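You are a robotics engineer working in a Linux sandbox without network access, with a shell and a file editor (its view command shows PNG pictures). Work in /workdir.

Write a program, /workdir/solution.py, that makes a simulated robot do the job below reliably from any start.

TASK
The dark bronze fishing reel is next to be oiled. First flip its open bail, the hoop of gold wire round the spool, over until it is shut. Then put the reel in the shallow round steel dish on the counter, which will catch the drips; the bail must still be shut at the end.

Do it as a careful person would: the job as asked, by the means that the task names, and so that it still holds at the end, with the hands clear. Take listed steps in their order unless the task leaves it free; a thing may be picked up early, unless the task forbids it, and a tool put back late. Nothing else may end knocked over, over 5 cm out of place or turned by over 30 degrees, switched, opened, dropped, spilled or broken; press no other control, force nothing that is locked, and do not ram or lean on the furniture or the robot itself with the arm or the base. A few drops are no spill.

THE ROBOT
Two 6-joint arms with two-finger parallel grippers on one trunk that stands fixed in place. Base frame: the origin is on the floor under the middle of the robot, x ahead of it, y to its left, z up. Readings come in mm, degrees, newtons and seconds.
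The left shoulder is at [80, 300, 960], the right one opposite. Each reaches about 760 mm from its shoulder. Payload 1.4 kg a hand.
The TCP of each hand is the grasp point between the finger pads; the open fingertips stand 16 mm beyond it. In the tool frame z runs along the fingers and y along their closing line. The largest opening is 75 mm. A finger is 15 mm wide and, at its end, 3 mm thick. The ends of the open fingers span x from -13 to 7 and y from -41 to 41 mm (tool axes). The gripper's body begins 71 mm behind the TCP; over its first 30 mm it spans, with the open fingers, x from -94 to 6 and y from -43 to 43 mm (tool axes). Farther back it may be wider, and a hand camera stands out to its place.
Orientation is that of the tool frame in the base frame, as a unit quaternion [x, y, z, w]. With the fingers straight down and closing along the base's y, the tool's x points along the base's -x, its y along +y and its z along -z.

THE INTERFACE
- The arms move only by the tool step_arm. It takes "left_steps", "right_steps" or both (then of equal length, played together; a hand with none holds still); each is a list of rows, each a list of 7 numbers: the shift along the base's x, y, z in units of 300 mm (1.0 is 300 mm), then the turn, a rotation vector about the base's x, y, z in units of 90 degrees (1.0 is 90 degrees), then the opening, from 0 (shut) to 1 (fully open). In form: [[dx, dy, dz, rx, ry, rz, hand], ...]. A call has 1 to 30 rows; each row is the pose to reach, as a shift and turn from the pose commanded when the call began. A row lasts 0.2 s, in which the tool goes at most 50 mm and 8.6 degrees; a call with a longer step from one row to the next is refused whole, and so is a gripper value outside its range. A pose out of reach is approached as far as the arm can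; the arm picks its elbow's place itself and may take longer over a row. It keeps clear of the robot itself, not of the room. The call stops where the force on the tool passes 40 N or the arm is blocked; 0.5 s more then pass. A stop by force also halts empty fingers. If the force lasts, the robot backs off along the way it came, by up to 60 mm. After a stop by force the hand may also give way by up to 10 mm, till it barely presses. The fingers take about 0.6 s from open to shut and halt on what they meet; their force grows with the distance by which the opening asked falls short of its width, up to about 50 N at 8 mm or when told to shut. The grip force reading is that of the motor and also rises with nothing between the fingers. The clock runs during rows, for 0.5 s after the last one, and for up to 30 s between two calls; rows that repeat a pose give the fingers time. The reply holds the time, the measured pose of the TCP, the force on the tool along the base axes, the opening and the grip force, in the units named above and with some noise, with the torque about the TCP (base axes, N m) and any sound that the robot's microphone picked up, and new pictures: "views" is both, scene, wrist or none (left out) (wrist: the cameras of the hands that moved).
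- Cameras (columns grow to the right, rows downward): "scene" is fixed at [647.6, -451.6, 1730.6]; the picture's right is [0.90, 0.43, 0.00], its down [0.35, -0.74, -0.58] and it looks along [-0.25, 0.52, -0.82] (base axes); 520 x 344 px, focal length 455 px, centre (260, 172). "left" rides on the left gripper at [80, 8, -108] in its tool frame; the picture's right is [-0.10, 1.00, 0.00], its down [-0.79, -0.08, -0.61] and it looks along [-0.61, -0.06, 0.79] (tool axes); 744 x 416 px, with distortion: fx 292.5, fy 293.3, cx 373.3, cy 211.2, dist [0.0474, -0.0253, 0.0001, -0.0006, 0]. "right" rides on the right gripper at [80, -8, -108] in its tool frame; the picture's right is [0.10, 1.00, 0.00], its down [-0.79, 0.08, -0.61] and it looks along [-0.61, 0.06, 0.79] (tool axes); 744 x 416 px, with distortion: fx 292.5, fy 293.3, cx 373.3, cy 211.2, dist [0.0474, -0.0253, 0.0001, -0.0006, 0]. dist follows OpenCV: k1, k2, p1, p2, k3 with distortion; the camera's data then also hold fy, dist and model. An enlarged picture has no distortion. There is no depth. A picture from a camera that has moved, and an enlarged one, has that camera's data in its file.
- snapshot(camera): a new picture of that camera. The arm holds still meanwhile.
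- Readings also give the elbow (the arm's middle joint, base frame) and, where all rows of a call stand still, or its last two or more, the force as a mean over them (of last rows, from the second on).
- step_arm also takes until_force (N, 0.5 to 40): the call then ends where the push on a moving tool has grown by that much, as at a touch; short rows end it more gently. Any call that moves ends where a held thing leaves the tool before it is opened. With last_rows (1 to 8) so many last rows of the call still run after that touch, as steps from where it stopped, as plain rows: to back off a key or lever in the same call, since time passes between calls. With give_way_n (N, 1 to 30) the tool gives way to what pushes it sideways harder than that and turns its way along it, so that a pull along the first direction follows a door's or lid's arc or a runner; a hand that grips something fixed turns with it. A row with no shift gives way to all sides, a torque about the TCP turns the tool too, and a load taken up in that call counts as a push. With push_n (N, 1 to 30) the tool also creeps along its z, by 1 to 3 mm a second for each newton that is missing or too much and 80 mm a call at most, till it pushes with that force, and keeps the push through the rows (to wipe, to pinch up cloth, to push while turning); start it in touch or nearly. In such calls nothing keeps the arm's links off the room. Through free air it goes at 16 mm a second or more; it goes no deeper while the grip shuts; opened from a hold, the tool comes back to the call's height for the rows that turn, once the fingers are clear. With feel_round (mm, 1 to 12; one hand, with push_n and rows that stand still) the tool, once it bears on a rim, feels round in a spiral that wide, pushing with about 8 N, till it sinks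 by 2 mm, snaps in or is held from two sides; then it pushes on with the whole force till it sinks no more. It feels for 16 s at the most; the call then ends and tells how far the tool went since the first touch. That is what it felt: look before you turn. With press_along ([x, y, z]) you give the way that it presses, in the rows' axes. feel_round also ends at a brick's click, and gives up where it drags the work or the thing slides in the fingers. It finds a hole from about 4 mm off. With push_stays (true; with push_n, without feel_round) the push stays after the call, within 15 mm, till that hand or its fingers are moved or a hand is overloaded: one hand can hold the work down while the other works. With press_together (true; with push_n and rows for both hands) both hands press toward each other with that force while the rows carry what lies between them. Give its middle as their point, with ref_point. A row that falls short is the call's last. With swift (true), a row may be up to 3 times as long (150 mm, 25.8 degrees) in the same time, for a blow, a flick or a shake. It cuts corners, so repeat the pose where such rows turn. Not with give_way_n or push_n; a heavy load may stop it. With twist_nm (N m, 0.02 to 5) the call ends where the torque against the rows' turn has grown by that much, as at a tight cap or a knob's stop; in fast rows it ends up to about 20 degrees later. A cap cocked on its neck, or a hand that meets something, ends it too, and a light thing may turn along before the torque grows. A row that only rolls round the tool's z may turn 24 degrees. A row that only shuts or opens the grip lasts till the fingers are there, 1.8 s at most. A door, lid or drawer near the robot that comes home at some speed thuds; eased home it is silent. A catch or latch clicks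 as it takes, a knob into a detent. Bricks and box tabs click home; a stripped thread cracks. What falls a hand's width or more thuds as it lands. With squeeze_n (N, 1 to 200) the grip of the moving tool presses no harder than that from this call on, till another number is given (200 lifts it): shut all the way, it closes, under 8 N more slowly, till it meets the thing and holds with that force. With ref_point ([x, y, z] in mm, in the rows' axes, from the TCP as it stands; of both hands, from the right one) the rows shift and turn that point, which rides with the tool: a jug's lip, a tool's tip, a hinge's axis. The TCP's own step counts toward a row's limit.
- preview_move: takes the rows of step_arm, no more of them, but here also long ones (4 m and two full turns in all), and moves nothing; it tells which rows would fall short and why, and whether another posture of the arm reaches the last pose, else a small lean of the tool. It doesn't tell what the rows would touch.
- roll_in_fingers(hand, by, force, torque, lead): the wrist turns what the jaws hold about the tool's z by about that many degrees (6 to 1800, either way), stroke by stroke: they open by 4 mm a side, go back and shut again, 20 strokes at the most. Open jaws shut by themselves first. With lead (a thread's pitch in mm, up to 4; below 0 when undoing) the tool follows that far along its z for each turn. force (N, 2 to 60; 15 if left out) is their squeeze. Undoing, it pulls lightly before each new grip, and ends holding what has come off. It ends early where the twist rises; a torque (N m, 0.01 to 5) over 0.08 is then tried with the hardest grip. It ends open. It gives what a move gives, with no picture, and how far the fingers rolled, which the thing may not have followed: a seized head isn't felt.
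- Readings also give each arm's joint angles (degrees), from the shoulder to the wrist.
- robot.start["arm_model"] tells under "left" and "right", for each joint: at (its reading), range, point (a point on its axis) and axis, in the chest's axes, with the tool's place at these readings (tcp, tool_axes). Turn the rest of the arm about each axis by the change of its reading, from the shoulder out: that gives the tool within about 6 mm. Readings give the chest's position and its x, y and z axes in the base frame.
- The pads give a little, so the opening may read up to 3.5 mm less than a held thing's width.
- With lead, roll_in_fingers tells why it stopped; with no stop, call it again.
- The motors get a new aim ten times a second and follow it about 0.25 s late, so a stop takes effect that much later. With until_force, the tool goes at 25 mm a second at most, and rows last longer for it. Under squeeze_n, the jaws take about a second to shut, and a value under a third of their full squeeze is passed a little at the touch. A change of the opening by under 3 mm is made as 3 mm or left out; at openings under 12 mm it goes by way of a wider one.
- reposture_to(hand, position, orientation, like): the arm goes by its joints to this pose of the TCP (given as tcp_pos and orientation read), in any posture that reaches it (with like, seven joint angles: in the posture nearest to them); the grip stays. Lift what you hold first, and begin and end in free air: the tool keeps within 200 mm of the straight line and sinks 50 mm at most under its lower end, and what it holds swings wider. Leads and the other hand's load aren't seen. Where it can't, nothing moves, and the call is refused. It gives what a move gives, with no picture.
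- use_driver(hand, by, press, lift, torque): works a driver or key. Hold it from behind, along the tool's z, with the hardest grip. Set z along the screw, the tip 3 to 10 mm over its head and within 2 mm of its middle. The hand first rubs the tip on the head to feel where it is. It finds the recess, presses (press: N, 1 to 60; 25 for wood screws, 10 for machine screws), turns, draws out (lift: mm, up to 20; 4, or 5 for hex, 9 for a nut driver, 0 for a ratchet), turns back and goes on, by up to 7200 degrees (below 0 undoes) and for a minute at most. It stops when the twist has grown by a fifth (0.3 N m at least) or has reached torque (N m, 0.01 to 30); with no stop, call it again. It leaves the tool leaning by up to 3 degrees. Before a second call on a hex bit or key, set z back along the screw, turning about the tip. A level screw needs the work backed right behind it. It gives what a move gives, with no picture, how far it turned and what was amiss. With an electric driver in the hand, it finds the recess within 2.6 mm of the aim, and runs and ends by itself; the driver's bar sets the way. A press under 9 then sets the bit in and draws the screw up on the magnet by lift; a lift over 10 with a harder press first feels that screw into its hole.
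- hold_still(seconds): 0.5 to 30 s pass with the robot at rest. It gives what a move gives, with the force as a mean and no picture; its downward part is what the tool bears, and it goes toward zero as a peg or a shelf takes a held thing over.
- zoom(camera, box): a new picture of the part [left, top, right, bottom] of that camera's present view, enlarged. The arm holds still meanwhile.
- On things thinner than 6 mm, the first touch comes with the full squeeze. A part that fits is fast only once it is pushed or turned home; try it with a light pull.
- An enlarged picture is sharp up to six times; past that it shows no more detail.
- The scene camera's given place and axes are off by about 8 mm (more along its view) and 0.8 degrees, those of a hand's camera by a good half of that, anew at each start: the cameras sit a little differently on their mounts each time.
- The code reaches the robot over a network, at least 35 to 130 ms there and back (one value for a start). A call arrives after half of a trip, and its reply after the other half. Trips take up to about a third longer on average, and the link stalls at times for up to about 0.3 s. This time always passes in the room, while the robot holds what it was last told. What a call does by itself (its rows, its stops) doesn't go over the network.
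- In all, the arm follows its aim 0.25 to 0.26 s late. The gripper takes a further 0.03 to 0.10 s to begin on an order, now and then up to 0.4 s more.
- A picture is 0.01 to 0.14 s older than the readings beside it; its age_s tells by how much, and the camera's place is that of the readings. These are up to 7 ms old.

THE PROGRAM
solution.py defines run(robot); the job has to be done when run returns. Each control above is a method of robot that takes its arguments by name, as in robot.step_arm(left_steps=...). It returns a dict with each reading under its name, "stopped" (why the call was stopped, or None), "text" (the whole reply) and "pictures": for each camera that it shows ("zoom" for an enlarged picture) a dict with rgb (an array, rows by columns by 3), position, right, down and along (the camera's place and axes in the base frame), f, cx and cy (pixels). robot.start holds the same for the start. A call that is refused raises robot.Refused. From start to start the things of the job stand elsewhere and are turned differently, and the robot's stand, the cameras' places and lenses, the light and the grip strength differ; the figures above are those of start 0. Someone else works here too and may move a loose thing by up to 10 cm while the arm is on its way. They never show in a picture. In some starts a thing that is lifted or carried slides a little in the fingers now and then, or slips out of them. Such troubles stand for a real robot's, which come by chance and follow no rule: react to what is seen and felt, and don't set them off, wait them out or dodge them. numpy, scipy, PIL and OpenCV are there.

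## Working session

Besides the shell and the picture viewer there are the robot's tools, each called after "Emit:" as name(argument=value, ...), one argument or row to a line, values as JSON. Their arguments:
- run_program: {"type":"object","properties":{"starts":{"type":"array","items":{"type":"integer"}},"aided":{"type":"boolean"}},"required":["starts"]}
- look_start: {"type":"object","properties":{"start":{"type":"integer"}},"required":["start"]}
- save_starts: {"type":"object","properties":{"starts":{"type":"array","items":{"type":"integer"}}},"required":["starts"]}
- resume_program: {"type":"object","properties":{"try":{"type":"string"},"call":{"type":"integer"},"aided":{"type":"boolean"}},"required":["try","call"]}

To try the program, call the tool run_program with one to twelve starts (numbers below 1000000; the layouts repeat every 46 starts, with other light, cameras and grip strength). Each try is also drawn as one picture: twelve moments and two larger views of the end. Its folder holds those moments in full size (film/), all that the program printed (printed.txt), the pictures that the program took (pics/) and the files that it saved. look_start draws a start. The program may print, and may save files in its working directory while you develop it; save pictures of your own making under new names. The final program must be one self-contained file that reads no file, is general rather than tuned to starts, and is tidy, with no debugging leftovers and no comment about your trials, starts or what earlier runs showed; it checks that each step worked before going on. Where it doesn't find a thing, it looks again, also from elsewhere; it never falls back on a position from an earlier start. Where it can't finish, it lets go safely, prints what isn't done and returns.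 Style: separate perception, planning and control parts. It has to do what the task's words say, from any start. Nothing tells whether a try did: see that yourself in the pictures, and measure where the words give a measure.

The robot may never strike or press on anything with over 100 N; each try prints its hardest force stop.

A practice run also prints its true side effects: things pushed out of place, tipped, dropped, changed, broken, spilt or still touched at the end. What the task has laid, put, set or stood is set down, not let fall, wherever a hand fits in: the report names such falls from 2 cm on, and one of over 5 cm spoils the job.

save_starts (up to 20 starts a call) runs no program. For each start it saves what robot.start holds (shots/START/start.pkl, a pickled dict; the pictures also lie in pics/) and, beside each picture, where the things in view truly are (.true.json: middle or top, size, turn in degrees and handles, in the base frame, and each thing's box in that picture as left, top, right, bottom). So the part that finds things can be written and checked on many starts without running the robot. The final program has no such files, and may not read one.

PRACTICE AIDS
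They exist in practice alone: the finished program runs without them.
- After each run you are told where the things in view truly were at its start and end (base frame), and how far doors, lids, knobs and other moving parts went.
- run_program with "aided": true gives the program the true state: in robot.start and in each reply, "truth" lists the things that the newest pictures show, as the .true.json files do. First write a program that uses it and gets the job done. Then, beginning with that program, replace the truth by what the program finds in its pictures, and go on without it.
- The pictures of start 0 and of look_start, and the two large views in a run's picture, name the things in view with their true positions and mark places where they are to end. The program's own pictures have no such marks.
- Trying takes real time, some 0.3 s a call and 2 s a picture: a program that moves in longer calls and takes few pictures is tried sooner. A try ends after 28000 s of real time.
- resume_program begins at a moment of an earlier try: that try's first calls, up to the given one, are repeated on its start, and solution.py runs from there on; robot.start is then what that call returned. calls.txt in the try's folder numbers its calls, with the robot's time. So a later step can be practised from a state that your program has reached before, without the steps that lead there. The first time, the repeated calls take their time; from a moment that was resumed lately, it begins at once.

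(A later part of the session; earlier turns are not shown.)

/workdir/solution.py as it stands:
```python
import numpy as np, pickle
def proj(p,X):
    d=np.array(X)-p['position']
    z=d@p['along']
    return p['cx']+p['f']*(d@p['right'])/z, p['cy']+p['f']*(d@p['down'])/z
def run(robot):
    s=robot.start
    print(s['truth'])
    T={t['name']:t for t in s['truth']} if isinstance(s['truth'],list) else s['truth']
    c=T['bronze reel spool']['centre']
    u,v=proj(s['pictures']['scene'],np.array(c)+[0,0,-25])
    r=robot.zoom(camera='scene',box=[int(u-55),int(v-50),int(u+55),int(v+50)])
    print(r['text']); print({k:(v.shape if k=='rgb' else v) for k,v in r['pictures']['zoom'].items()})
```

```bash
cd /workdir; cat > dev/lib.py <<'E'
import numpy as np, pickle, cv2
from scipy.spatial.transform import Rotation as Ro
np.set_printoptions(precision=1,suppress=True,linewidth=200)
def rot(ax,deg): return Ro.from_euler(ax,deg,degrees=True).as_matrix()
def unit(v): v=np.asarray(v,float); return v/np.linalg.norm(v)
def pose(R,p):
    T=np.eye(4);T[:3,:3]=R;T[:3,3]=p;return T
def inv(T): return pose(T[:3,:3].T,-T[:3,:3].T@T[:3,3])
def app(T,P): return np.asarray(P,float)@T[:3,:3].T+T[:3,3]
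BASE={'left':np.array([60,300,960.]),'right':np.array([60,-300,960.])}
LO=np.array([-148,-88,2,-88,-88,-118.]);HI=np.array([148,118,175,88,88,118.])
FA=np.hypot(60,245);FO=np.degrees(np.arctan2(60,245))
def ik(hand,T):
    R=T[:3,:3];W=T[:3,3]-R@[44,0,166.3]-BASE[hand]
    yaw=np.degrees(np.arctan2(W[1],W[0]))
    M=rot('z',-yaw)@R
    beta=np.degrees(np.arcsin(-M[1,2]));phi=np.degrees(np.arctan2(M[0,2],M[2,2]))%360;gam=np.degrees(np.arctan2(M[1,0],M[1,1]))
    r=np.hypot(W[0],W[1])-20-74*np.sin(np.radians(phi));z=W[2]-74*np.cos(np.radians(phi))
    D=np.hypot(r,z)
    c=(D*D-264**2-FA**2)/(2*264*FA)
    if abs(c)>1: return None
    e=np.arccos(c)
    q2=np.degrees(np.arctan2(r,z)-np.arctan2(FA*np.sin(e),264+FA*np.cos(e)));q3=np.degrees(e)+FO
    return np.array([yaw,q2,q3,phi-q2-q3,beta,gam])
def fk(hand,q):
    s=lambda a:np.array([np.sin(np.radians(a)),0,np.cos(np.radians(a))])
    phi=q[1]+q[2]+q[3]
    W=BASE[hand]+rot('z',q[0])@(np.array([20,0,0])+264*s(q[1])+FA*s(q[1]+q[2]-FO)+74*s(phi))
    R=rot('z',q[0])@rot('y',phi)@rot('x',q[4])@rot('z',q[5])
    return pose(R,W+R@[44,0,166.3])
def ok(q,m=3): return q is not None and (q>LO+m).all() and (q<HI-m).all()
def tool(z,xh,p):
    z=unit(z);y=unit(np.cross(z,xh));return pose(np.c_[np.cross(y,z),y,z],p)
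REST=rot('y',39.552)@rot('z',77.239)
def reel_pose(truth):
    T={x['name'].replace('bronze reel','').strip():x for x in truth}
    if 'rotor' not in T: return None
    Z=-unit(T['rotor']['axis']);o=np.array(T['rotor']['pivot'])
    if 'crank' in T: Y=-np.array(T['crank']['axis']);X=np.cross(Y,Z)
    elif 'grip' in T: Y=np.array(T['grip']['axis']);X=np.cross(Y,Z)
    else:
        X=unit(np.array(T['']['centre'])-o);X=unit(X-Z*(X@Z));X=Ro.from_rotvec(-Z*np.arctan2(3.5,39.3)).apply(X);Y=np.cross(Z,X)
    U,_,V=np.linalg.svd(np.c_[X,Y,Z]);return pose(U@V,o)
def bail(truth):
    return {x['name'].replace('bronze reel ','')[:5]:x['now'] for x in truth if 'now' in x}
def proj(p,X):
    d=np.asarray(X,float)-p['position'];z=d@p['along']
    return np.stack([p['cx']+p['f']*(d@p['right'])/z, p['cy']+p['f']*(d@p['down'])/z],-1)
class Arms:
    def __init__(s,robot):
        s.robot=robot;s.last=robot.start;s.cmd={h:s.meas(h) for h in BASE};s.grip={h:min(1,s.last[h+'_opening']/75) for h in BASE}
    def meas(s,h): return pose(Ro.from_quat(s.last[h+'_orientation']).as_matrix(),s.last[h+'_tcp_pos'])
    def path(s,h,poses,**kw):
        for i in range(0,len(poses),30):
            ch=poses[i:i+30];C=s.cmd[h]
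            rows=[[*((T[:3,3]-C[:3,3])/300),*(Ro.from_matrix(T[:3,:3]@C[:3,:3].T).as_rotvec(degrees=True)/90),s.grip[h]] for T in ch]
            r=s.robot.step_arm(**{h+'_steps':[[float(x) for x in r] for r in rows]},**kw);s.last=r
            if r['stopped']:
                print('STOP',h,r['stopped']);s.cmd[h]=s.meas(h);return r
            s.cmd[h]=ch[-1]
        return r
    def line(s,h,T,v=30,w=7,hold=0,**kw):
        C=s.cmd[h];rv=Ro.from_matrix(T[:3,:3]@C[:3,:3].T).as_rotvec()
        n=max(1,int(np.ceil(max(np.linalg.norm(T[:3,3]-C[:3,3])/v,np.degrees(np.linalg.norm(rv))/w))))
        return s.path(h,[pose(Ro.from_rotvec(rv*k/n).as_matrix()@C[:3,:3],C[:3,3]+(T[:3,3]-C[:3,3])*k/n) for k in range(1,n+1)]+[T]*hold,**kw)
    def joint(s,h,T,**kw):
        q0=ik(h,s.cmd[h]);q1=ik(h,T);assert ok(q1,0),(h,q1)
        n=2
        while True:
            P=[fk(h,q0+(q1-q0)*k/n) for k in range(n+1)]
            if all(np.linalg.norm(a[:3,3]-b[:3,3])<40 and Ro.from_matrix(a[:3,:3]@b[:3,:3].T).magnitude()<np.radians(8) for a,b in zip(P,P[1:])):break
            n+=1
        return s.path(h,P[1:],**kw)
    def settle(s,h,T,n=2,**kw):
        for i in range(n):
            M=s.meas(h);C=s.cmd[h]
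            r=s.line(h,pose(T[:3,:3]@M[:3,:3].T@C[:3,:3],C[:3,3]+T[:3,3]-M[:3,3]),hold=1,**(kw if i==n-1 else {}))
        return r
    def hand(s,h,g,n=1,**kw):
        s.grip[h]=g;return s.path(h,[s.cmd[h]]*n,**kw)
    def err(s,h,T):
        M=s.meas(h);return M[:3,3]-T[:3,3],Ro.from_matrix(M[:3,:3]@T[:3,:3].T).as_rotvec(degrees=True)
    def zoomat(s,X,rad,cam='scene'):
        p=s.robot.start['pictures']['scene'];u,v=proj(p,X);k=rad*p['f']/((np.array(X)-p['position'])@p['along'])
        r=s.robot.zoom(camera=cam,box=[int(max(0,u-k*1.5)),int(max(0,v-k)),int(min(520,u+k*1.5)),int(min(344,v+k))]);s.last=r;return r
E
cat > dev/e1.py <<'E'
def run(robot):
    A=Arms(robot)
    cam=robot.start['pictures']['scene']
    for h in BASE: print(ik(h,A.meas(h)),robot.start[h+'_joint angles'])
    h='left'
    A.line(h,pose(A.cmd[h][:3,:3],[380,250,1080]))
    P=np.array([430,60,1080.])
    v=unit(P-cam['position']);print(v)
    out=[]
    side=unit(np.cross(v,[0,0,1]));dn=np.cross(v,side)
    n=0
    for z,x in [(dn,side),(dn,-side),(dn,v),(dn,-v),(unit(-side+dn*.3),dn),(unit(side+dn*.3),dn),(unit(-v+dn*.8),dn),(unit(dn+side),v),(unit(dn-side),v),(unit(dn+side),-v),(unit(dn-side),-v)]:
        T=tool(z,x,P);q=ik(h,T)
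        if not ok(q): print('skip',q);continue
        A.joint(h,T);e=A.err(h,T);A.settle(h,T);print(q,e,A.err(h,T))
        r=A.zoomat(app(T,[0,0,-80]),125);out.append((A.meas(h),r['pictures']['zoom']))
    pickle.dump(out,open('grip.pkl','wb'))
E
cat dev/lib.py dev/e1.py > solution.py
```

```text
(no output)
```

Emit:
run_program(
  starts=[41],
  aided=true,
)

```text
start 41: the program crashed; ended at 7 s after 5 calls; force stops 0; side effects: none; picture: runs/006_start41/film.png
truly, at the start (base frame, mm): bronze reel bail middle [527.0, 173.0, 987.0], turned to 118.0 degrees (shut 0.0, open 118.0); bronze reel middle [464.0, 211.0, 949.0], turned -166.0 degrees; parts dish middle [505.0, -103.0, 911.0], turned -103.0 degrees; bronze reel rotor middle [486.0, 178.0, 960.0], turned to -1.8 degrees (shut 0.0, open 360.0); bronze reel spool middle [500.0, 186.0, 980.0], turned -166.0 degrees; bronze reel drag knob middle [516.0, 195.0, 1002.0], turned -166.0 degrees; bronze reel crank middle [509.0, 182.0, 917.0], turned to -0.3 degrees (shut 0.0, open 360.0); bronze reel grip middle [562.0, 195.0, 917.0], turned to 1.9 degrees (shut 0.0, open 360.0)
truly, at the end (base frame, mm): bronze reel bail middle [527.0, 173.0, 987.0], turned to 118.0 degrees (shut 0.0, open 118.0); bronze reel middle [464.0, 211.0, 949.0], turned -166.0 degrees; parts dish middle [505.0, -103.0, 911.0], turned -103.0 degrees; bronze reel spool middle [500.0, 186.0, 980.0], turned -166.0 degrees; bronze reel rotor middle [486.0, 178.0, 960.0], turned to -1.8 degrees (shut 0.0, open 360.0); bronze reel drag knob middle [516.0, 195.0, 1002.0], turned -166.0 degrees; bronze reel crank middle [509.0, 182.0, 917.0], turned to -0.3 degrees (shut 0.0, open 360.0); bronze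 reel grip middle [562.0, 195.0, 917.0], turned to 1.9 degrees (shut 0.0, open 360.0); crumpled tissue middle [715.0, -72.0, 912.0], its own corners [[736.0, -1.0, 911.0], [781.0, -21.0, 914.0], [689.0, -138.0, 900.0], [669.0, -144.0, 910.0]], 20% lying open; torn tissue scrap middle [782.0, 121.0, 906.0], its own corners [[754.0, 108.0, 902.0], [789.0, 95.0, 900.0], [798.0, 126.0, 902.0], [779.0, 148.0, 900.0]], 64% lying open; medium silver reel middle [780.0, 1.0, 943.0], turned -129.0 degrees; medium silver reel spool middle [816.0, 4.0, 970.0], turned -129.0 degrees; small silver reel middle [744.0, 264.0, 938.0], turned -103.0 degrees; large silver reel bail middle [798.0, -140.0, 996.0], turned to -0.0 degrees (shut 0.0, open 118.0); medium silver reel bail middle [838.0, -8.0, 979.0], turned to -0.0 degrees (shut 0.0, open 118.0); small silver reel drag knob middle [807.0, 185.0, 906.0], turned -90.0 degrees
truly, parts that move: bronze reel bail turns from 0 (shut) to 118 (open) degrees: 118 at the start, 118 to 118 on the way, 118 at the end; bronze reel rotor turns from 0 (shut) to 360 (open) degrees: -1.8 at the start, -1.8 to -1.8 on the way, -1.8 at the end; bronze reel crank turns from 0 (shut) to 360 (open) degrees: -0.3 at the start, -0.3 to -0.3 on the way, -0.3 at the end; bronze reel grip turns from 0 (shut) to 360 (open) degrees: 1.9 at the start, 1.9 to 1.9 on the way, 1.9 at the end; large silver reel bail turns from 0 (shut) to 118 (open) degrees: -0 at the start, -0 to -0 on the way, -0 at the end; medium silver reel bail turns from 0 (shut) to 118 (open) degrees: -0 at the start, -0 to -0 on the way, -0 at the end
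[ 0.2  5.2 87.5 88.3  0.3  0.3] [-0.2, 5.1, 0.0, 87.6, 88.2, 89.7, -0.3]
[-36.2   1.3  90.7  87.5   0.5 -35.9] [-36.2, 1.3, 0.0, 90.7, 87.5, 90.5, -35.9]
[-0.8  0.  -0.6]
[-45.5  22.7  62.2  69.  -22.4  52. ] (array([-77.3,  49.4, -47.6]), array([-0.6,  0.3,  0.2])) (array([ 0.5, -0.3,  0. ]), array([-0. ,  0. , -0.2]))
Traceback (most recent call last):
  File "solution.py", line 101, in run
    r=A.zoomat(app(T,[0,0,-80]),125);out.append((A.meas(h),r['pictures']['zoom']))
                                                 ~~~~~~^^^
  File "solution.py", line 52, in meas
    def meas(s,h): return pose(Ro.from_quat(s.last[h+'_orientation']).as_matrix(),s.last[h+'_tcp_pos'])
                                            ~~~~~~^^^^^^^^^^^^^^^^^^
KeyError: 'left_orientation'
```

```bash
cd /workdir; sed -i 's/;s.last=r;return r$/;return r/' dev/lib.py; python3 - <<'E'
s=open('dev/e1.py').read()
s=s.replace("    A.line(h,pose(A.cmd[h][:3,:3],[380,250,1080]))\n","    r=A.line(h,pose(A.cmd[h][:3,:3],[380,250,1080]));print(r['text'],list(r),ik(h,A.cmd[h]));A.cmd[h]=A.meas(h)\n")
open('dev/e1.py','w').write(s)
E
cat dev/lib.py dev/e1.py > solution.py
```

```text
(no output)
```

Emit:
run_program(
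  starts=[41],
)

```text
start 41: the program ran to its end; ended at 29 s after 21 calls; force stops 0; side effects: none; picture: runs/007_start41/film.png
truly, at the start (base frame, mm): bronze reel bail middle [527.0, 173.0, 987.0], turned to 118.0 degrees (shut 0.0, open 118.0); bronze reel middle [464.0, 211.0, 949.0], turned -166.0 degrees; parts dish middle [505.0, -103.0, 911.0], turned -103.0 degrees; bronze reel rotor middle [486.0, 178.0, 960.0], turned to -1.8 degrees (shut 0.0, open 360.0); bronze reel spool middle [500.0, 186.0, 980.0], turned -166.0 degrees; bronze reel drag knob middle [516.0, 195.0, 1002.0], turned -166.0 degrees; bronze reel crank middle [509.0, 182.0, 917.0], turned to -0.3 degrees (shut 0.0, open 360.0); bronze reel grip middle [562.0, 195.0, 917.0], turned to 1.9 degrees (shut 0.0, open 360.0)
truly, at the end (base frame, mm): bronze reel bail middle [527.0, 173.0, 987.0], turned to 118.0 degrees (shut 0.0, open 118.0); bronze reel middle [464.0, 211.0, 949.0], turned -166.0 degrees; parts dish middle [505.0, -103.0, 911.0], turned -103.0 degrees; bronze reel spool middle [500.0, 186.0, 980.0], turned -166.0 degrees; bronze reel drag knob middle [516.0, 195.0, 1002.0], turned -166.0 degrees; bronze reel rotor middle [486.0, 178.0, 960.0], turned to -1.8 degrees (shut 0.0, open 360.0); bronze reel crank middle [509.0, 182.0, 917.0], turned to -0.3 degrees (shut 0.0, open 360.0); bronze reel grip middle [562.0, 195.0, 917.0], turned to 1.9 degrees (shut 0.0, open 360.0); crumpled tissue middle [715.0, -72.0, 912.0], its own corners [[736.0, -1.0, 911.0], [781.0, -21.0, 914.0], [689.0, -138.0, 900.0], [669.0, -144.0, 910.0]], 20% lying open; torn tissue scrap middle [782.0, 121.0, 906.0], its own corners [[754.0, 108.0, 902.0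], [789.0, 95.0, 900.0], [798.0, 126.0, 902.0], [779.0, 148.0, 900.0]], 64% lying open; medium silver reel middle [780.0, 1.0, 943.0], turned -129.0 degrees; medium silver reel spool middle [816.0, 4.0, 970.0], turned -129.0 degrees; small silver reel middle [744.0, 264.0, 938.0], turned -103.0 degrees; large silver reel bail middle [798.0, -140.0, 996.0], turned to -0.0 degrees (shut 0.0, open 118.0); medium silver reel bail middle [838.0, -8.0, 979.0], turned to -0.0 degrees (shut 0.0, open 118.0); small silver reel drag knob middle [807.0, 185.0, 906.0], turned -90.0 degrees
truly, parts that move: bronze reel bail turns from 0 (shut) to 118 (open) degrees: 118 at the start, 118 to 118 on the way, 118 at the end; bronze reel rotor turns from 0 (shut) to 360 (open) degrees: -1.8 at the start, -1.8 to -1.8 on the way, -1.8 at the end; bronze reel crank turns from 0 (shut) to 360 (open) degrees: -0.3 at the start, -0.3 to -0.3 on the way, -0.3 at the end; bronze reel grip turns from 0 (shut) to 360 (open) degrees: 1.9 at the start, 1.9 to 1.9 on the way, 1.9 at the end; large silver reel bail turns from 0 (shut) to 118 (open) degrees: -0 at the start, -0 to -0 on the way, -0 at the end; medium silver reel bail turns from 0 (shut) to 118 (open) degrees: -0 at the start, -0 to -0 on the way, -0 at the end
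[ 0.2  5.2 87.5 88.3  0.3  0.3] [-0.2, 5.1, 0.0, 87.6, 88.2, 89.7, -0.3]
[-36.2   1.3  90.7  87.5   0.5 -35.9] [-36.2, 1.3, 0.0, 90.7, 87.5, 90.5, -35.9]
t: 0.8
left_tcp_pos: [303.3, 300.2, 1031.6]
left_orientation: [0.0, 1.0, -0.003, -0.009]
left_force: [-0.4, 0.0, 0.0]
left_ft_torque: [-0.02, 0.03, 0.03]
left_opening: 75.2
left_gripper_force: 0.0
left_joint angles: [-0.2, 5.1, 0.0, 87.6, 88.2, 89.6, -0.3]
left_elbow: [103.9, 300.2, 1223.0]
left hand out of reach, approached as far as the arm can: row 1 (row 1: joint 4 at its end (1 is at the shoulder); short by 26.0 mm and 0.0 degrees)
right_tcp_pos: [237.1, -463.6, 1034.8]
right_orientation: [0.003, 1.0, -0.006, 0.001]
right_force: [0.8, 0.4, 0.9]
right_ft_torque: [0.0, 0.02, -0.02]
right_opening: 75.2
right_gripper_force: 0.0
right_joint angles: [-36.2, 1.3, 0.0, 90.7, 87.5, 90.5, -35.9]
right_elbow: [80.9, -314.8, 1224.1]
left joints allow a turn about the tool's z of: [90.0, -90.0]
chest position: [0.1, 0.1, 960.1]
chest axes: [[1.0, 0.0, 0.0], [0.0, 1.0, 0.0], [0.0, 0.0, 1.0]] ['stopped', 'text', 't', 'left_tcp_pos', 'left_orientation', 'left_force', 'left_ft_torque', 'left_opening', 'left_gripper_force', 'left_joint angles', 'left_elbow', 'left hand out of reach, approached as far as the arm can', 'right_tcp_pos', 'right_orientation', 'right_force', 'right_ft_torque', 'right_opening', 'right_gripper_force', 'right_joint angles', 'right_elbow', "left joints allow a turn about the tool's z of", 'chest position', 'chest axes', 'pictures'] [ -7.6  31.5  40.  109.4   0.5  -7.5]
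[-0.8  0.  -0.6]
[-45.5  22.7  62.2  69.  -22.4  52. ] (array([-1.9, -0.7, -0.9]), array([-0.2,  0.5, -0. ])) (array([0.7, 0. , 0.3]), array([-0.1, -0.3,  0. ]))
skip [ -34.6    8.3   81.4   60.8  -17.3 -117.7]
[-37.1  24.7  53.8  72.7 -18.6 -30.1] (array([ 0. , -0.5,  0.7]), array([ 0.2, -0.4, -0.4])) (array([-0.1,  0.1,  0. ]), array([-0.2,  0.2,  0.1]))
skip [-44.3   7.5  87.6  58.5 -21.9 143.2]
[-15.7   1.2 109.4  11.7  63.4  64.4] (array([ 0.7, -0.5, -3.2]), array([0.1, 0.6, 0.3])) (array([ 0. ,  0.4, -2.2]), array([ 0.1,  0.1, -0.1]))
skip None
[-48.3  -4.6 125.9 -24.4 -45.8  -5. ] (array([ 1.7, -0.9, -2.7]), array([ 0.6,  0.6, -0.1])) (array([0.4, 0.3, 0.2]), array([-0.3, -0.2,  0.1]))
skip None
[-19.3   9.7  86.2  39.3  34.1 -17.2] (array([-0.1,  1.2, -0.7]), array([ 0.3, -0.5,  0.1])) (array([ 0. , -1.1,  0.6]), array([-0.2,  0.1, -0.3]))
skip None
skip [-23.5  -6.1 114.1  25.4  31.1 159.4]
```

```bash
cd /workdir; ls runs/007_start41; cat > dev/g.py <<'E'
import sys;sys.path.insert(0,'dev')
from lib import *
out=pickle.load(open('runs/007_start41/grip.pkl','rb'))
ims=[]
for T,p in out:
    im=p['rgb'][:,:,::-1].copy();im=(255*(im/255.)**0.6).astype(np.uint8);im=cv2.resize(im,None,fx=1.7,fy=1.7,interpolation=cv2.INTER_CUBIC)
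    P=lambda X:tuple(np.round(proj(p,app(T,X))*1.7).astype(int))
    for a,c in zip(np.eye(3),[(0,0,255),(0,255,0),(255,0,0)]): cv2.line(im,P([0,0,0]),P(a*50),c,1)
    for z in (-71,-101):
        c=[[-94,-43,z],[6,-43,z],[6,43,z],[-94,43,z]]
        for i in range(4): cv2.line(im,P(c[i]),P(c[i-1]),(0,255,255),1)
    cv2.circle(im,P([80,8,-108]),4,(255,0,255),1)
    ims.append(im)
ims.append(im*0)
cv2.imwrite('viz/a.png',np.vstack([np.hstack(ims[i:i+2]) for i in (0,2,4)]))
E
python3 dev/g.py
```

```text
calls.txt
film
film.png
grip.pkl
pics
printed.txt
solution.py
```

View /workdir/viz/a.png

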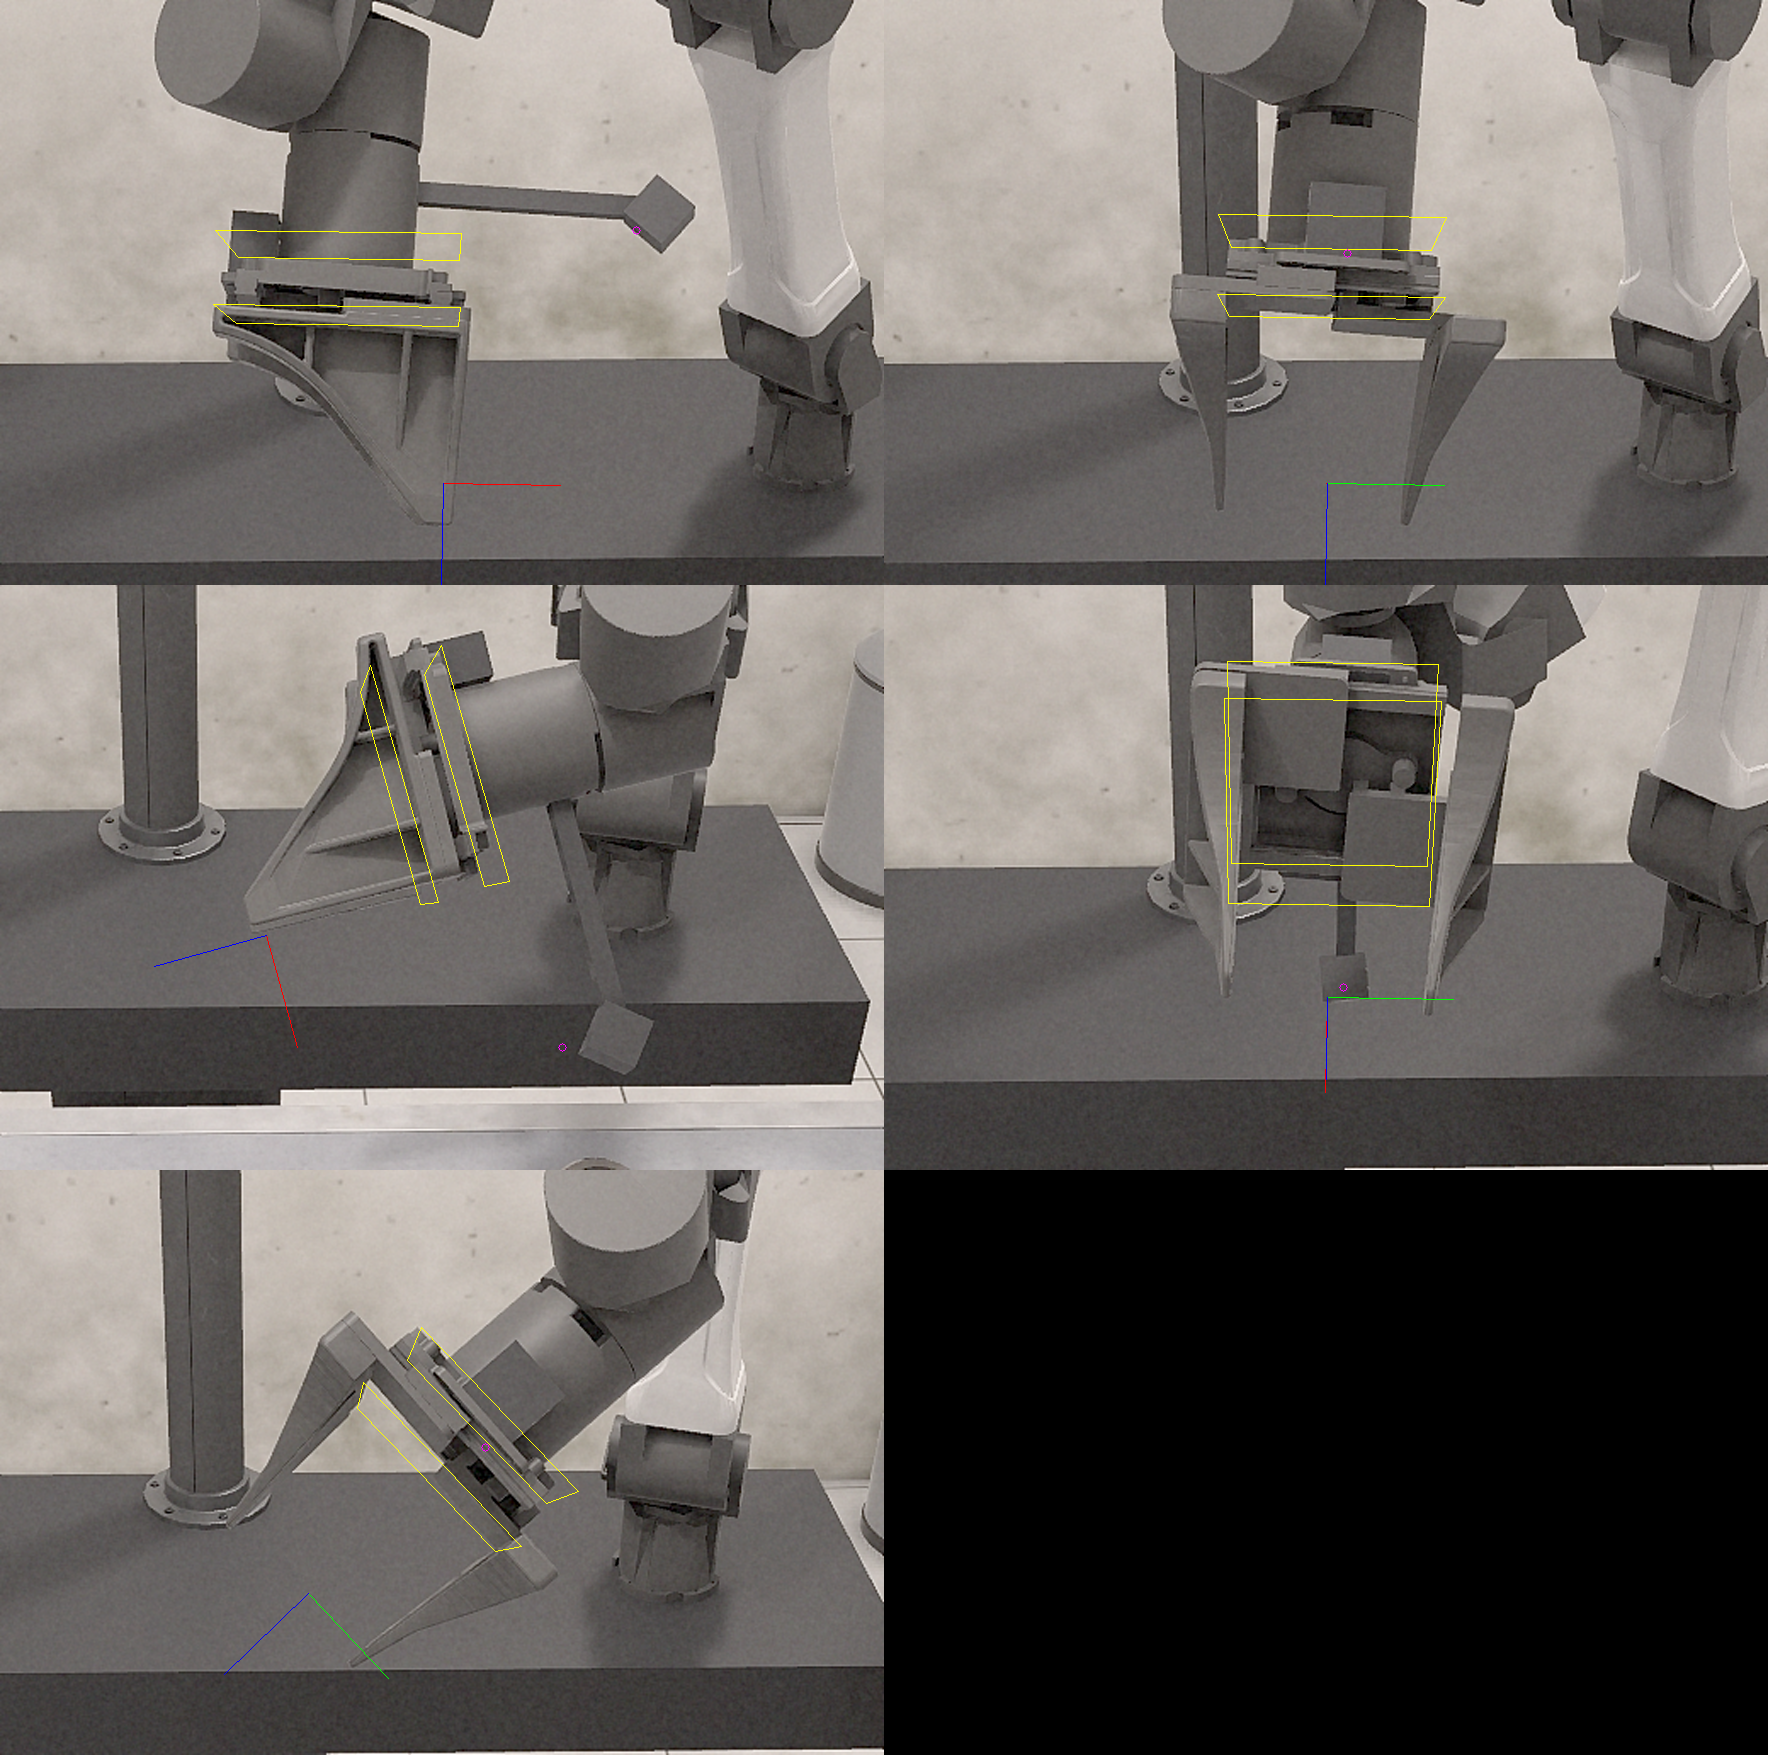

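```bash
cd /workdir; python3 - <<'E'
s=open('dev/lib.py').read()
s=s.replace("            if r['stopped']:","            if 'out of reach' in r['text']: print('REACH',[l for l in r['text'].split('\\n') if 'reach' in l]);s.cmd[h]=s.meas(h);return r\n            if r['stopped']:")
open('dev/lib.py','w').write(s)
E
cat > dev/e2.py <<'E'
def run(robot):
    A=Arms(robot);h='left'
    Q=reel_pose(robot.start['truth']);print(Q)
    piv=app(Q,[-4,0,29.7])
    def dirn(a): # bail angle -> direction
        t=np.radians(a-76.6);return Q[:3,:3]@[0,-np.sin(t),np.cos(t)]
    z=-dirn(95)
    best=None
    for sx in (1,-1):
        T=tool(z,sx*Q[:3,0],piv);print(ik(h,T))
        if ok(ik(h,T)): best=T
    R=best[:3,:3]
    at=lambda a,r:pose(R,piv+dirn(a)*r-R@[-3,0,16])
    A.grip[h]=0
    T=at(110,130);A.joint(h,T);A.settle(h,T,views='wrist')
    T=at(135,90);A.line(h,T);A.settle(h,T)
    T=at(135,49);A.line(h,T,v=10);A.settle(h,T,views='wrist');A.zoomat(piv,90)
    for a in range(125,25,-12):
        T=at(a,49);r=A.settle(h,T,n=1);z=A.zoomat(piv,90)
        t=z.get('truth');Q2=reel_pose(t)
        print(a,bail(t),r[h+'_force'],A.err(h,T)[0],(Q2[:3,3]-Q[:3,3],np.degrees(Ro.from_matrix(Q2[:3,:3]@Q[:3,:3].T).as_rotvec())) if Q2 is not None else None,[l for l in r['text'].split('\n') if 'sound' in l or 'click' in l])
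    A.line(h,at(60,130),views='both')
E
cat dev/lib.py dev/e2.py > solution.py
```

```text
(no output)
```

Emit:
run_program(
  starts=[52],
  aided=true,
)

```text
start 52: the program ran to its end; ended at 24 s after 29 calls; force stops 0; side effects: none; picture: runs/008_start52/film.png
truly, at the start (base frame, mm): bronze reel bail middle [470.0, 205.0, 987.0], turned to 118.0 degrees (shut 0.0, open 118.0); bronze reel middle [496.0, 137.0, 949.0], turned -24.0 degrees; parts dish middle [518.0, -303.0, 911.0], turned -107.0 degrees; bronze reel grip middle [429.0, 209.0, 917.0], turned to 1.9 degrees (shut 0.0, open 360.0); bronze reel drag knob middle [465.0, 181.0, 1002.0], turned -24.0 degrees; bronze reel spool middle [483.0, 178.0, 980.0], turned -24.0 degrees; bronze reel crank middle [479.0, 187.0, 917.0], turned to -0.3 degrees (shut 0.0, open 360.0); bronze reel rotor middle [500.0, 176.0, 960.0], turned to -1.7 degrees (shut 0.0, open 360.0)
truly, at the end (base frame, mm): bronze reel bail middle [501.0, 192.0, 1000.0], turned to -0.0 degrees (shut 0.0, open 118.0); bronze reel middle [496.0, 137.0, 949.0], turned -24.0 degrees; parts dish middle [518.0, -303.0, 911.0], turned -107.0 degrees; bronze reel drag knob middle [465.0, 181.0, 1002.0], turned -24.0 degrees; bronze reel spool middle [484.0, 178.0, 980.0], turned -24.0 degrees; bronze reel rotor middle [500.0, 176.0, 960.0], turned to -0.5 degrees (shut 0.0, open 360.0); bronze reel grip middle [429.0, 209.0, 917.0], turned to 2.1 degrees (shut 0.0, open 360.0); bronze reel crank middle [479.0, 187.0, 917.0], turned to -0.1 degrees (shut 0.0, open 360.0); small silver reel spool middle [772.0, 231.0, 962.0], turned -103.0 degrees; small silver reel middle [744.0, 214.0, 938.0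], turned -103.0 degrees; small silver reel rotor middle [773.0, 218.0, 946.0], turned to -0.0 degrees (shut 0.0, open 360.0); small silver reel bail middle [791.0, 243.0, 959.0], turned to -0.0 degrees (shut 0.0, open 118.0); small silver reel crank middle [778.0, 235.0, 913.0], turned to -0.0 degrees (shut 0.0, open 360.0); small silver reel grip middle [787.0, 277.0, 913.0], turned to 0.0 degrees (shut 0.0, open 360.0); torn tissue scrap middle [782.0, 71.0, 906.0], its own corners [[754.0, 58.0, 902.0], [789.0, 45.0, 900.0], [798.0, 76.0, 902.0], [779.0, 98.0, 900.0]], 64% lying open; small silver reel drag knob middle [807.0, 135.0, 906.0], turned -90.0 degrees
truly, parts that move: bronze reel bail turns from 0 (shut) to 118 (open) degrees: 118 at the start, -0 to 118 on the way, -0 at the end; bronze reel grip turns from 0 (shut) to 360 (open) degrees: 1.9 at the start, 1.9 to 2.1 on the way, 2.1 at the end; bronze reel crank turns from 0 (shut) to 360 (open) degrees: -0.3 at the start, -0.3 to -0.1 on the way, -0.1 at the end; bronze reel rotor turns from 0 (shut) to 360 (open) degrees: -1.7 at the start, -1.7 to -0.3 on the way, -0.5 at the end; small silver reel rotor turns from 0 (shut) to 360 (open) degrees: -0 at the start, -0 to -0 on the way, -0 at the end; small silver reel crank turns from 0 (shut) to 360 (open) degrees: -0 at the start, -0 to -0 on the way, -0 at the end; small silver reel bail turns from 0 (shut) to 118 (open) degrees: -0 at the start, -0 to -0 on the way, -0 at the end; small silver reel grip turns from 0 (shut) to 360 (open) degrees: 0 at the start, 0 to 0 on the way, 0 at the end
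[[ -0.3   0.7  -0.6 502. ]
 [ -0.9  -0.3   0.1 176. ]
 [ -0.1   0.6   0.8 957. ]
 [  0.    0.    0.    1. ]]
[ -8.5  -1.3 130.6  -6.9   3.6 -78.3]
[-25.   -0.3 132.6  -9.4 -10.3  92.8]
125 {'bail': 118.0, 'grip': 1.9, 'rotor': -1.7, 'crank': -0.3, 'small': 0.0} [1.7, 0.3, -2.8] [ 0.1  0.9 -7. ] (array([0., 0., 0.]), array([0., 0., 0.])) []
113 {'bail': 110.1, 'grip': 1.9, 'rotor': -0.3, 'crank': -0.1, 'small': 0.0} [0.7, 1.8, -3.1] [ 0.7  1.2 -1.6] (array([0., 0., 0.]), array([0., 0., 0.])) []
101 {'bail': 98.8, 'rotor': -0.4, 'grip': 1.9, 'crank': -0.1, 'small': 0.0} [0.6, 1.2, -3.5] [-0.8  0.8  0.9] (array([0., 0., 0.]), array([0., 0., 0.])) []
89 {'bail': 83.5, 'rotor': -0.5, 'grip': 2.0, 'crank': -0.1, 'small': 0.0} [-1.9, 2.7, -1.4] [0.4 0.3 6.2] (array([0., 0., 0.]), array([0., 0., 0.])) []
77 {'bail': 77.1, 'rotor': -0.6, 'grip': 2.1, 'crank': -0.1, 'small': 0.0} [-2.0, 3.4, -2.5] [-0.2 -0.7  0.8] (array([0., 0., 0.]), array([0., 0., 0.])) []
65 {'bail': -0.0, 'rotor': -0.5, 'grip': 2.1, 'crank': -0.1, 'small': 0.0} [-2.7, 1.7, -2.0] [-0.6 -1.1  1.1] (array([0., 0., 0.]), array([0., 0., 0.])) []
53 {'bail': -0.0, 'rotor': -0.5, 'crank': -0.1, 'grip': 2.1, 'small': 0.0} [-2.5, 1.4, -0.8] [ 0.2 -1.7  0.8] (array([0., 0., 0.]), array([0., 0., 0.])) []
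41 {'bail': -0.0, 'rotor': -0.5, 'crank': -0.1, 'grip': 2.1, 'small': 0.0} [-4.3, 0.5, -1.8] [-0.9  1.1 -0.1] (array([0., 0., 0.]), array([0., 0., 0.])) []
29 {'bail': -0.0, 'rotor': -0.5, 'crank': -0.1, 'grip': 2.1, 'small': 0.0} [-4.1, 1.0, -2.3] [-1.   1.1 -3.6] (array([0., 0., 0.]), array([0., 0., 0.])) []
```

```bash
cd /workdir; cat > dev/sheet.py <<'E'
import sys,glob,cv2,numpy as np
out=sys.argv[1];nc=int(sys.argv[2]);w=int(sys.argv[3])
fs=[f for a in sys.argv[4:] for f in sorted(glob.glob(a))]
ims=[]
for f in fs:
    im=cv2.imread(f);k=min(w/im.shape[1],w*0.66/im.shape[0]);im=cv2.resize(im,None,fx=k,fy=k,interpolation=cv2.INTER_AREA if k<1 else cv2.INTER_CUBIC)
    t=np.zeros((int(w*.66)+1,w+1,3),np.uint8);t[:im.shape[0],:im.shape[1]]=im
    p=f.split('/');cv2.putText(t,(p[1].split('_')[-1]+' ' if len(p)>2 else '')+p[-1][:-4],(3,14),0,.5,(0,0,255),1);ims.append(t)
while len(ims)%nc: ims.append(ims[0]*0)
cv2.imwrite(out,np.vstack([np.hstack(ims[i:i+nc]) for i in range(0,len(ims),nc)]))
E
ls runs/008_start52/pics/*.png | wc -l; python3 dev/sheet.py viz/a.png 3 560 'runs/008_start52/pics/00[1-9]*.png' 'runs/008_start52/pics/0[1-9]*.png'
```

```text
17
```

View /workdir/viz/a.png

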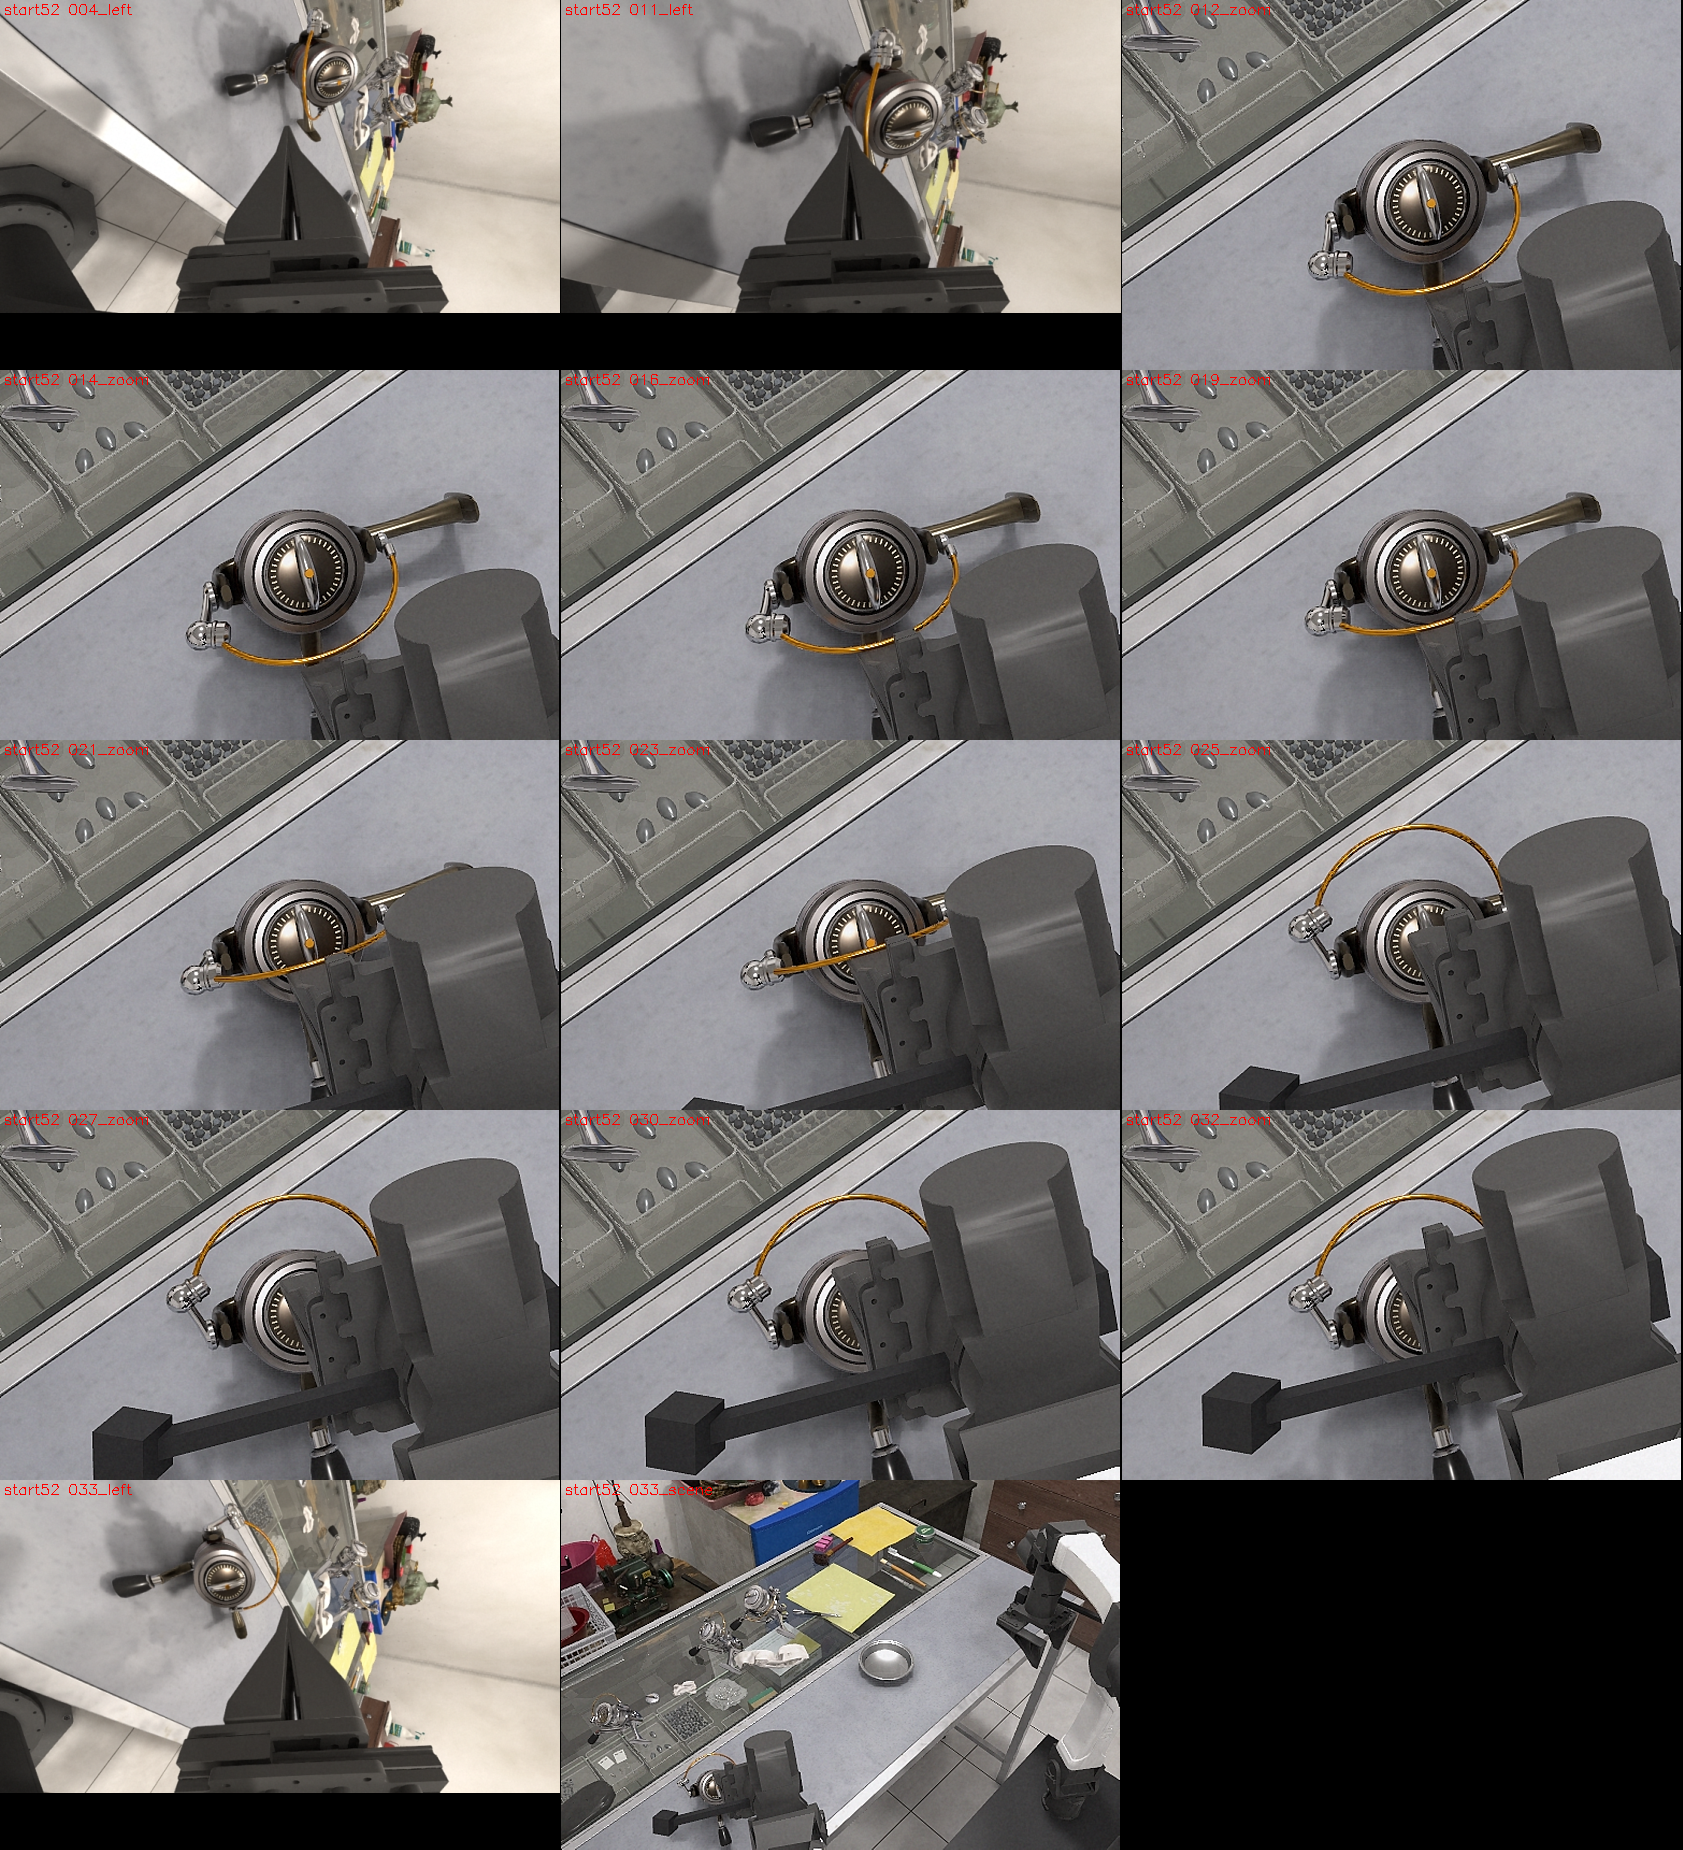

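```bash
cd /workdir; cat >> dev/lib.py <<'E'
def camT(h):
    sy=1 if h=='left' else -1
    r=np.array([-0.10*sy,1,0]);a=np.array([-0.61,-0.06*sy,0.79]);a=unit(a);r=unit(r-a*(r@a))
    return pose(np.c_[r,np.cross(a,r),a],[80,8*sy,-108])
def wzoom(A,h,X,rad):
    C=A.meas(h)@camT(h);d=app(inv(C),X);u=373.3+292.5*d[0]/d[2];v=211.2+293.3*d[1]/d[2];k=rad*292/d[2]
    return A.robot.zoom(camera=h,box=[int(max(0,u-k*1.7)),int(max(0,v-k)),int(min(744,u+k*1.7)),int(min(416,v+k))])
E
cat > dev/e3.py <<'E'
def run(robot):
    A=Arms(robot);out=[]
    Q=reel_pose(robot.start['truth']);c=app(Q,[10,-10,0])
    r=A.zoomat(c,100);out.append((Q,r['pictures']['zoom']))
    D=[t for t in robot.start['truth'] if 'dish' in t['name']][0]['centre'];A.zoomat(D,70)
    for h in BASE:
        home=A.cmd[h].copy()
        safe=fk(h,[0,-25,80,70,0,0]);A.joint(h,safe)
        got=[]
        for el in (8,35,65):
            for az in range(0,360,45):
                v=np.array([np.cos(np.radians(el))*np.cos(np.radians(az)),np.cos(np.radians(el))*np.sin(np.radians(az)),np.sin(np.radians(el))])
                best=None
                for roll in range(0,360,15):
                  for dist in (230,260):
                    for lift in (14,):
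                        C=tool(-v,[0.01,0.02,1],c+v*dist);C[:3,:3]=C[:3,:3]@rot('z',roll)@rot('x',-lift)
                        T=C@inv(camT(h));q=ik(h,T)
                        pts=app(T,[[0,40,16],[0,-40,16],[100,0,-116],[-94,60,-70],[-94,-60,-70],[6,60,-70],[6,-60,-70],[-44,0,-170]])
                        if ok(q,5) and pts[:,2].min()>935 and pts[-1,2]>990 and pts[:,0].min()>220 and abs(q[0])<75:
                            sc=np.abs(q[4])+.3*abs(q[5])+dist*.1
                            if best is None or sc<best[0]:best=(sc,T)
                if best is None: continue
                T=best[1];q=ik(h,T)
                up=fk(h,[q[0],q[1]-25,q[2],q[3],q[4],q[5]])
                try:
                    A.joint(h,up);A.joint(h,T);A.settle(h,T);robot.hold_still(seconds=.5)
                    r=wzoom(A,h,c,115);out.append((Q,r['pictures']['zoom']));got.append((el,az))
                    A.joint(h,up)
                except AssertionError: pass
        print(h,got)
        A.joint(h,safe)
    pickle.dump(out,open('views.pkl','wb'))
E
cat dev/lib.py dev/e3.py > solution.py
```

```text
(no output)
```

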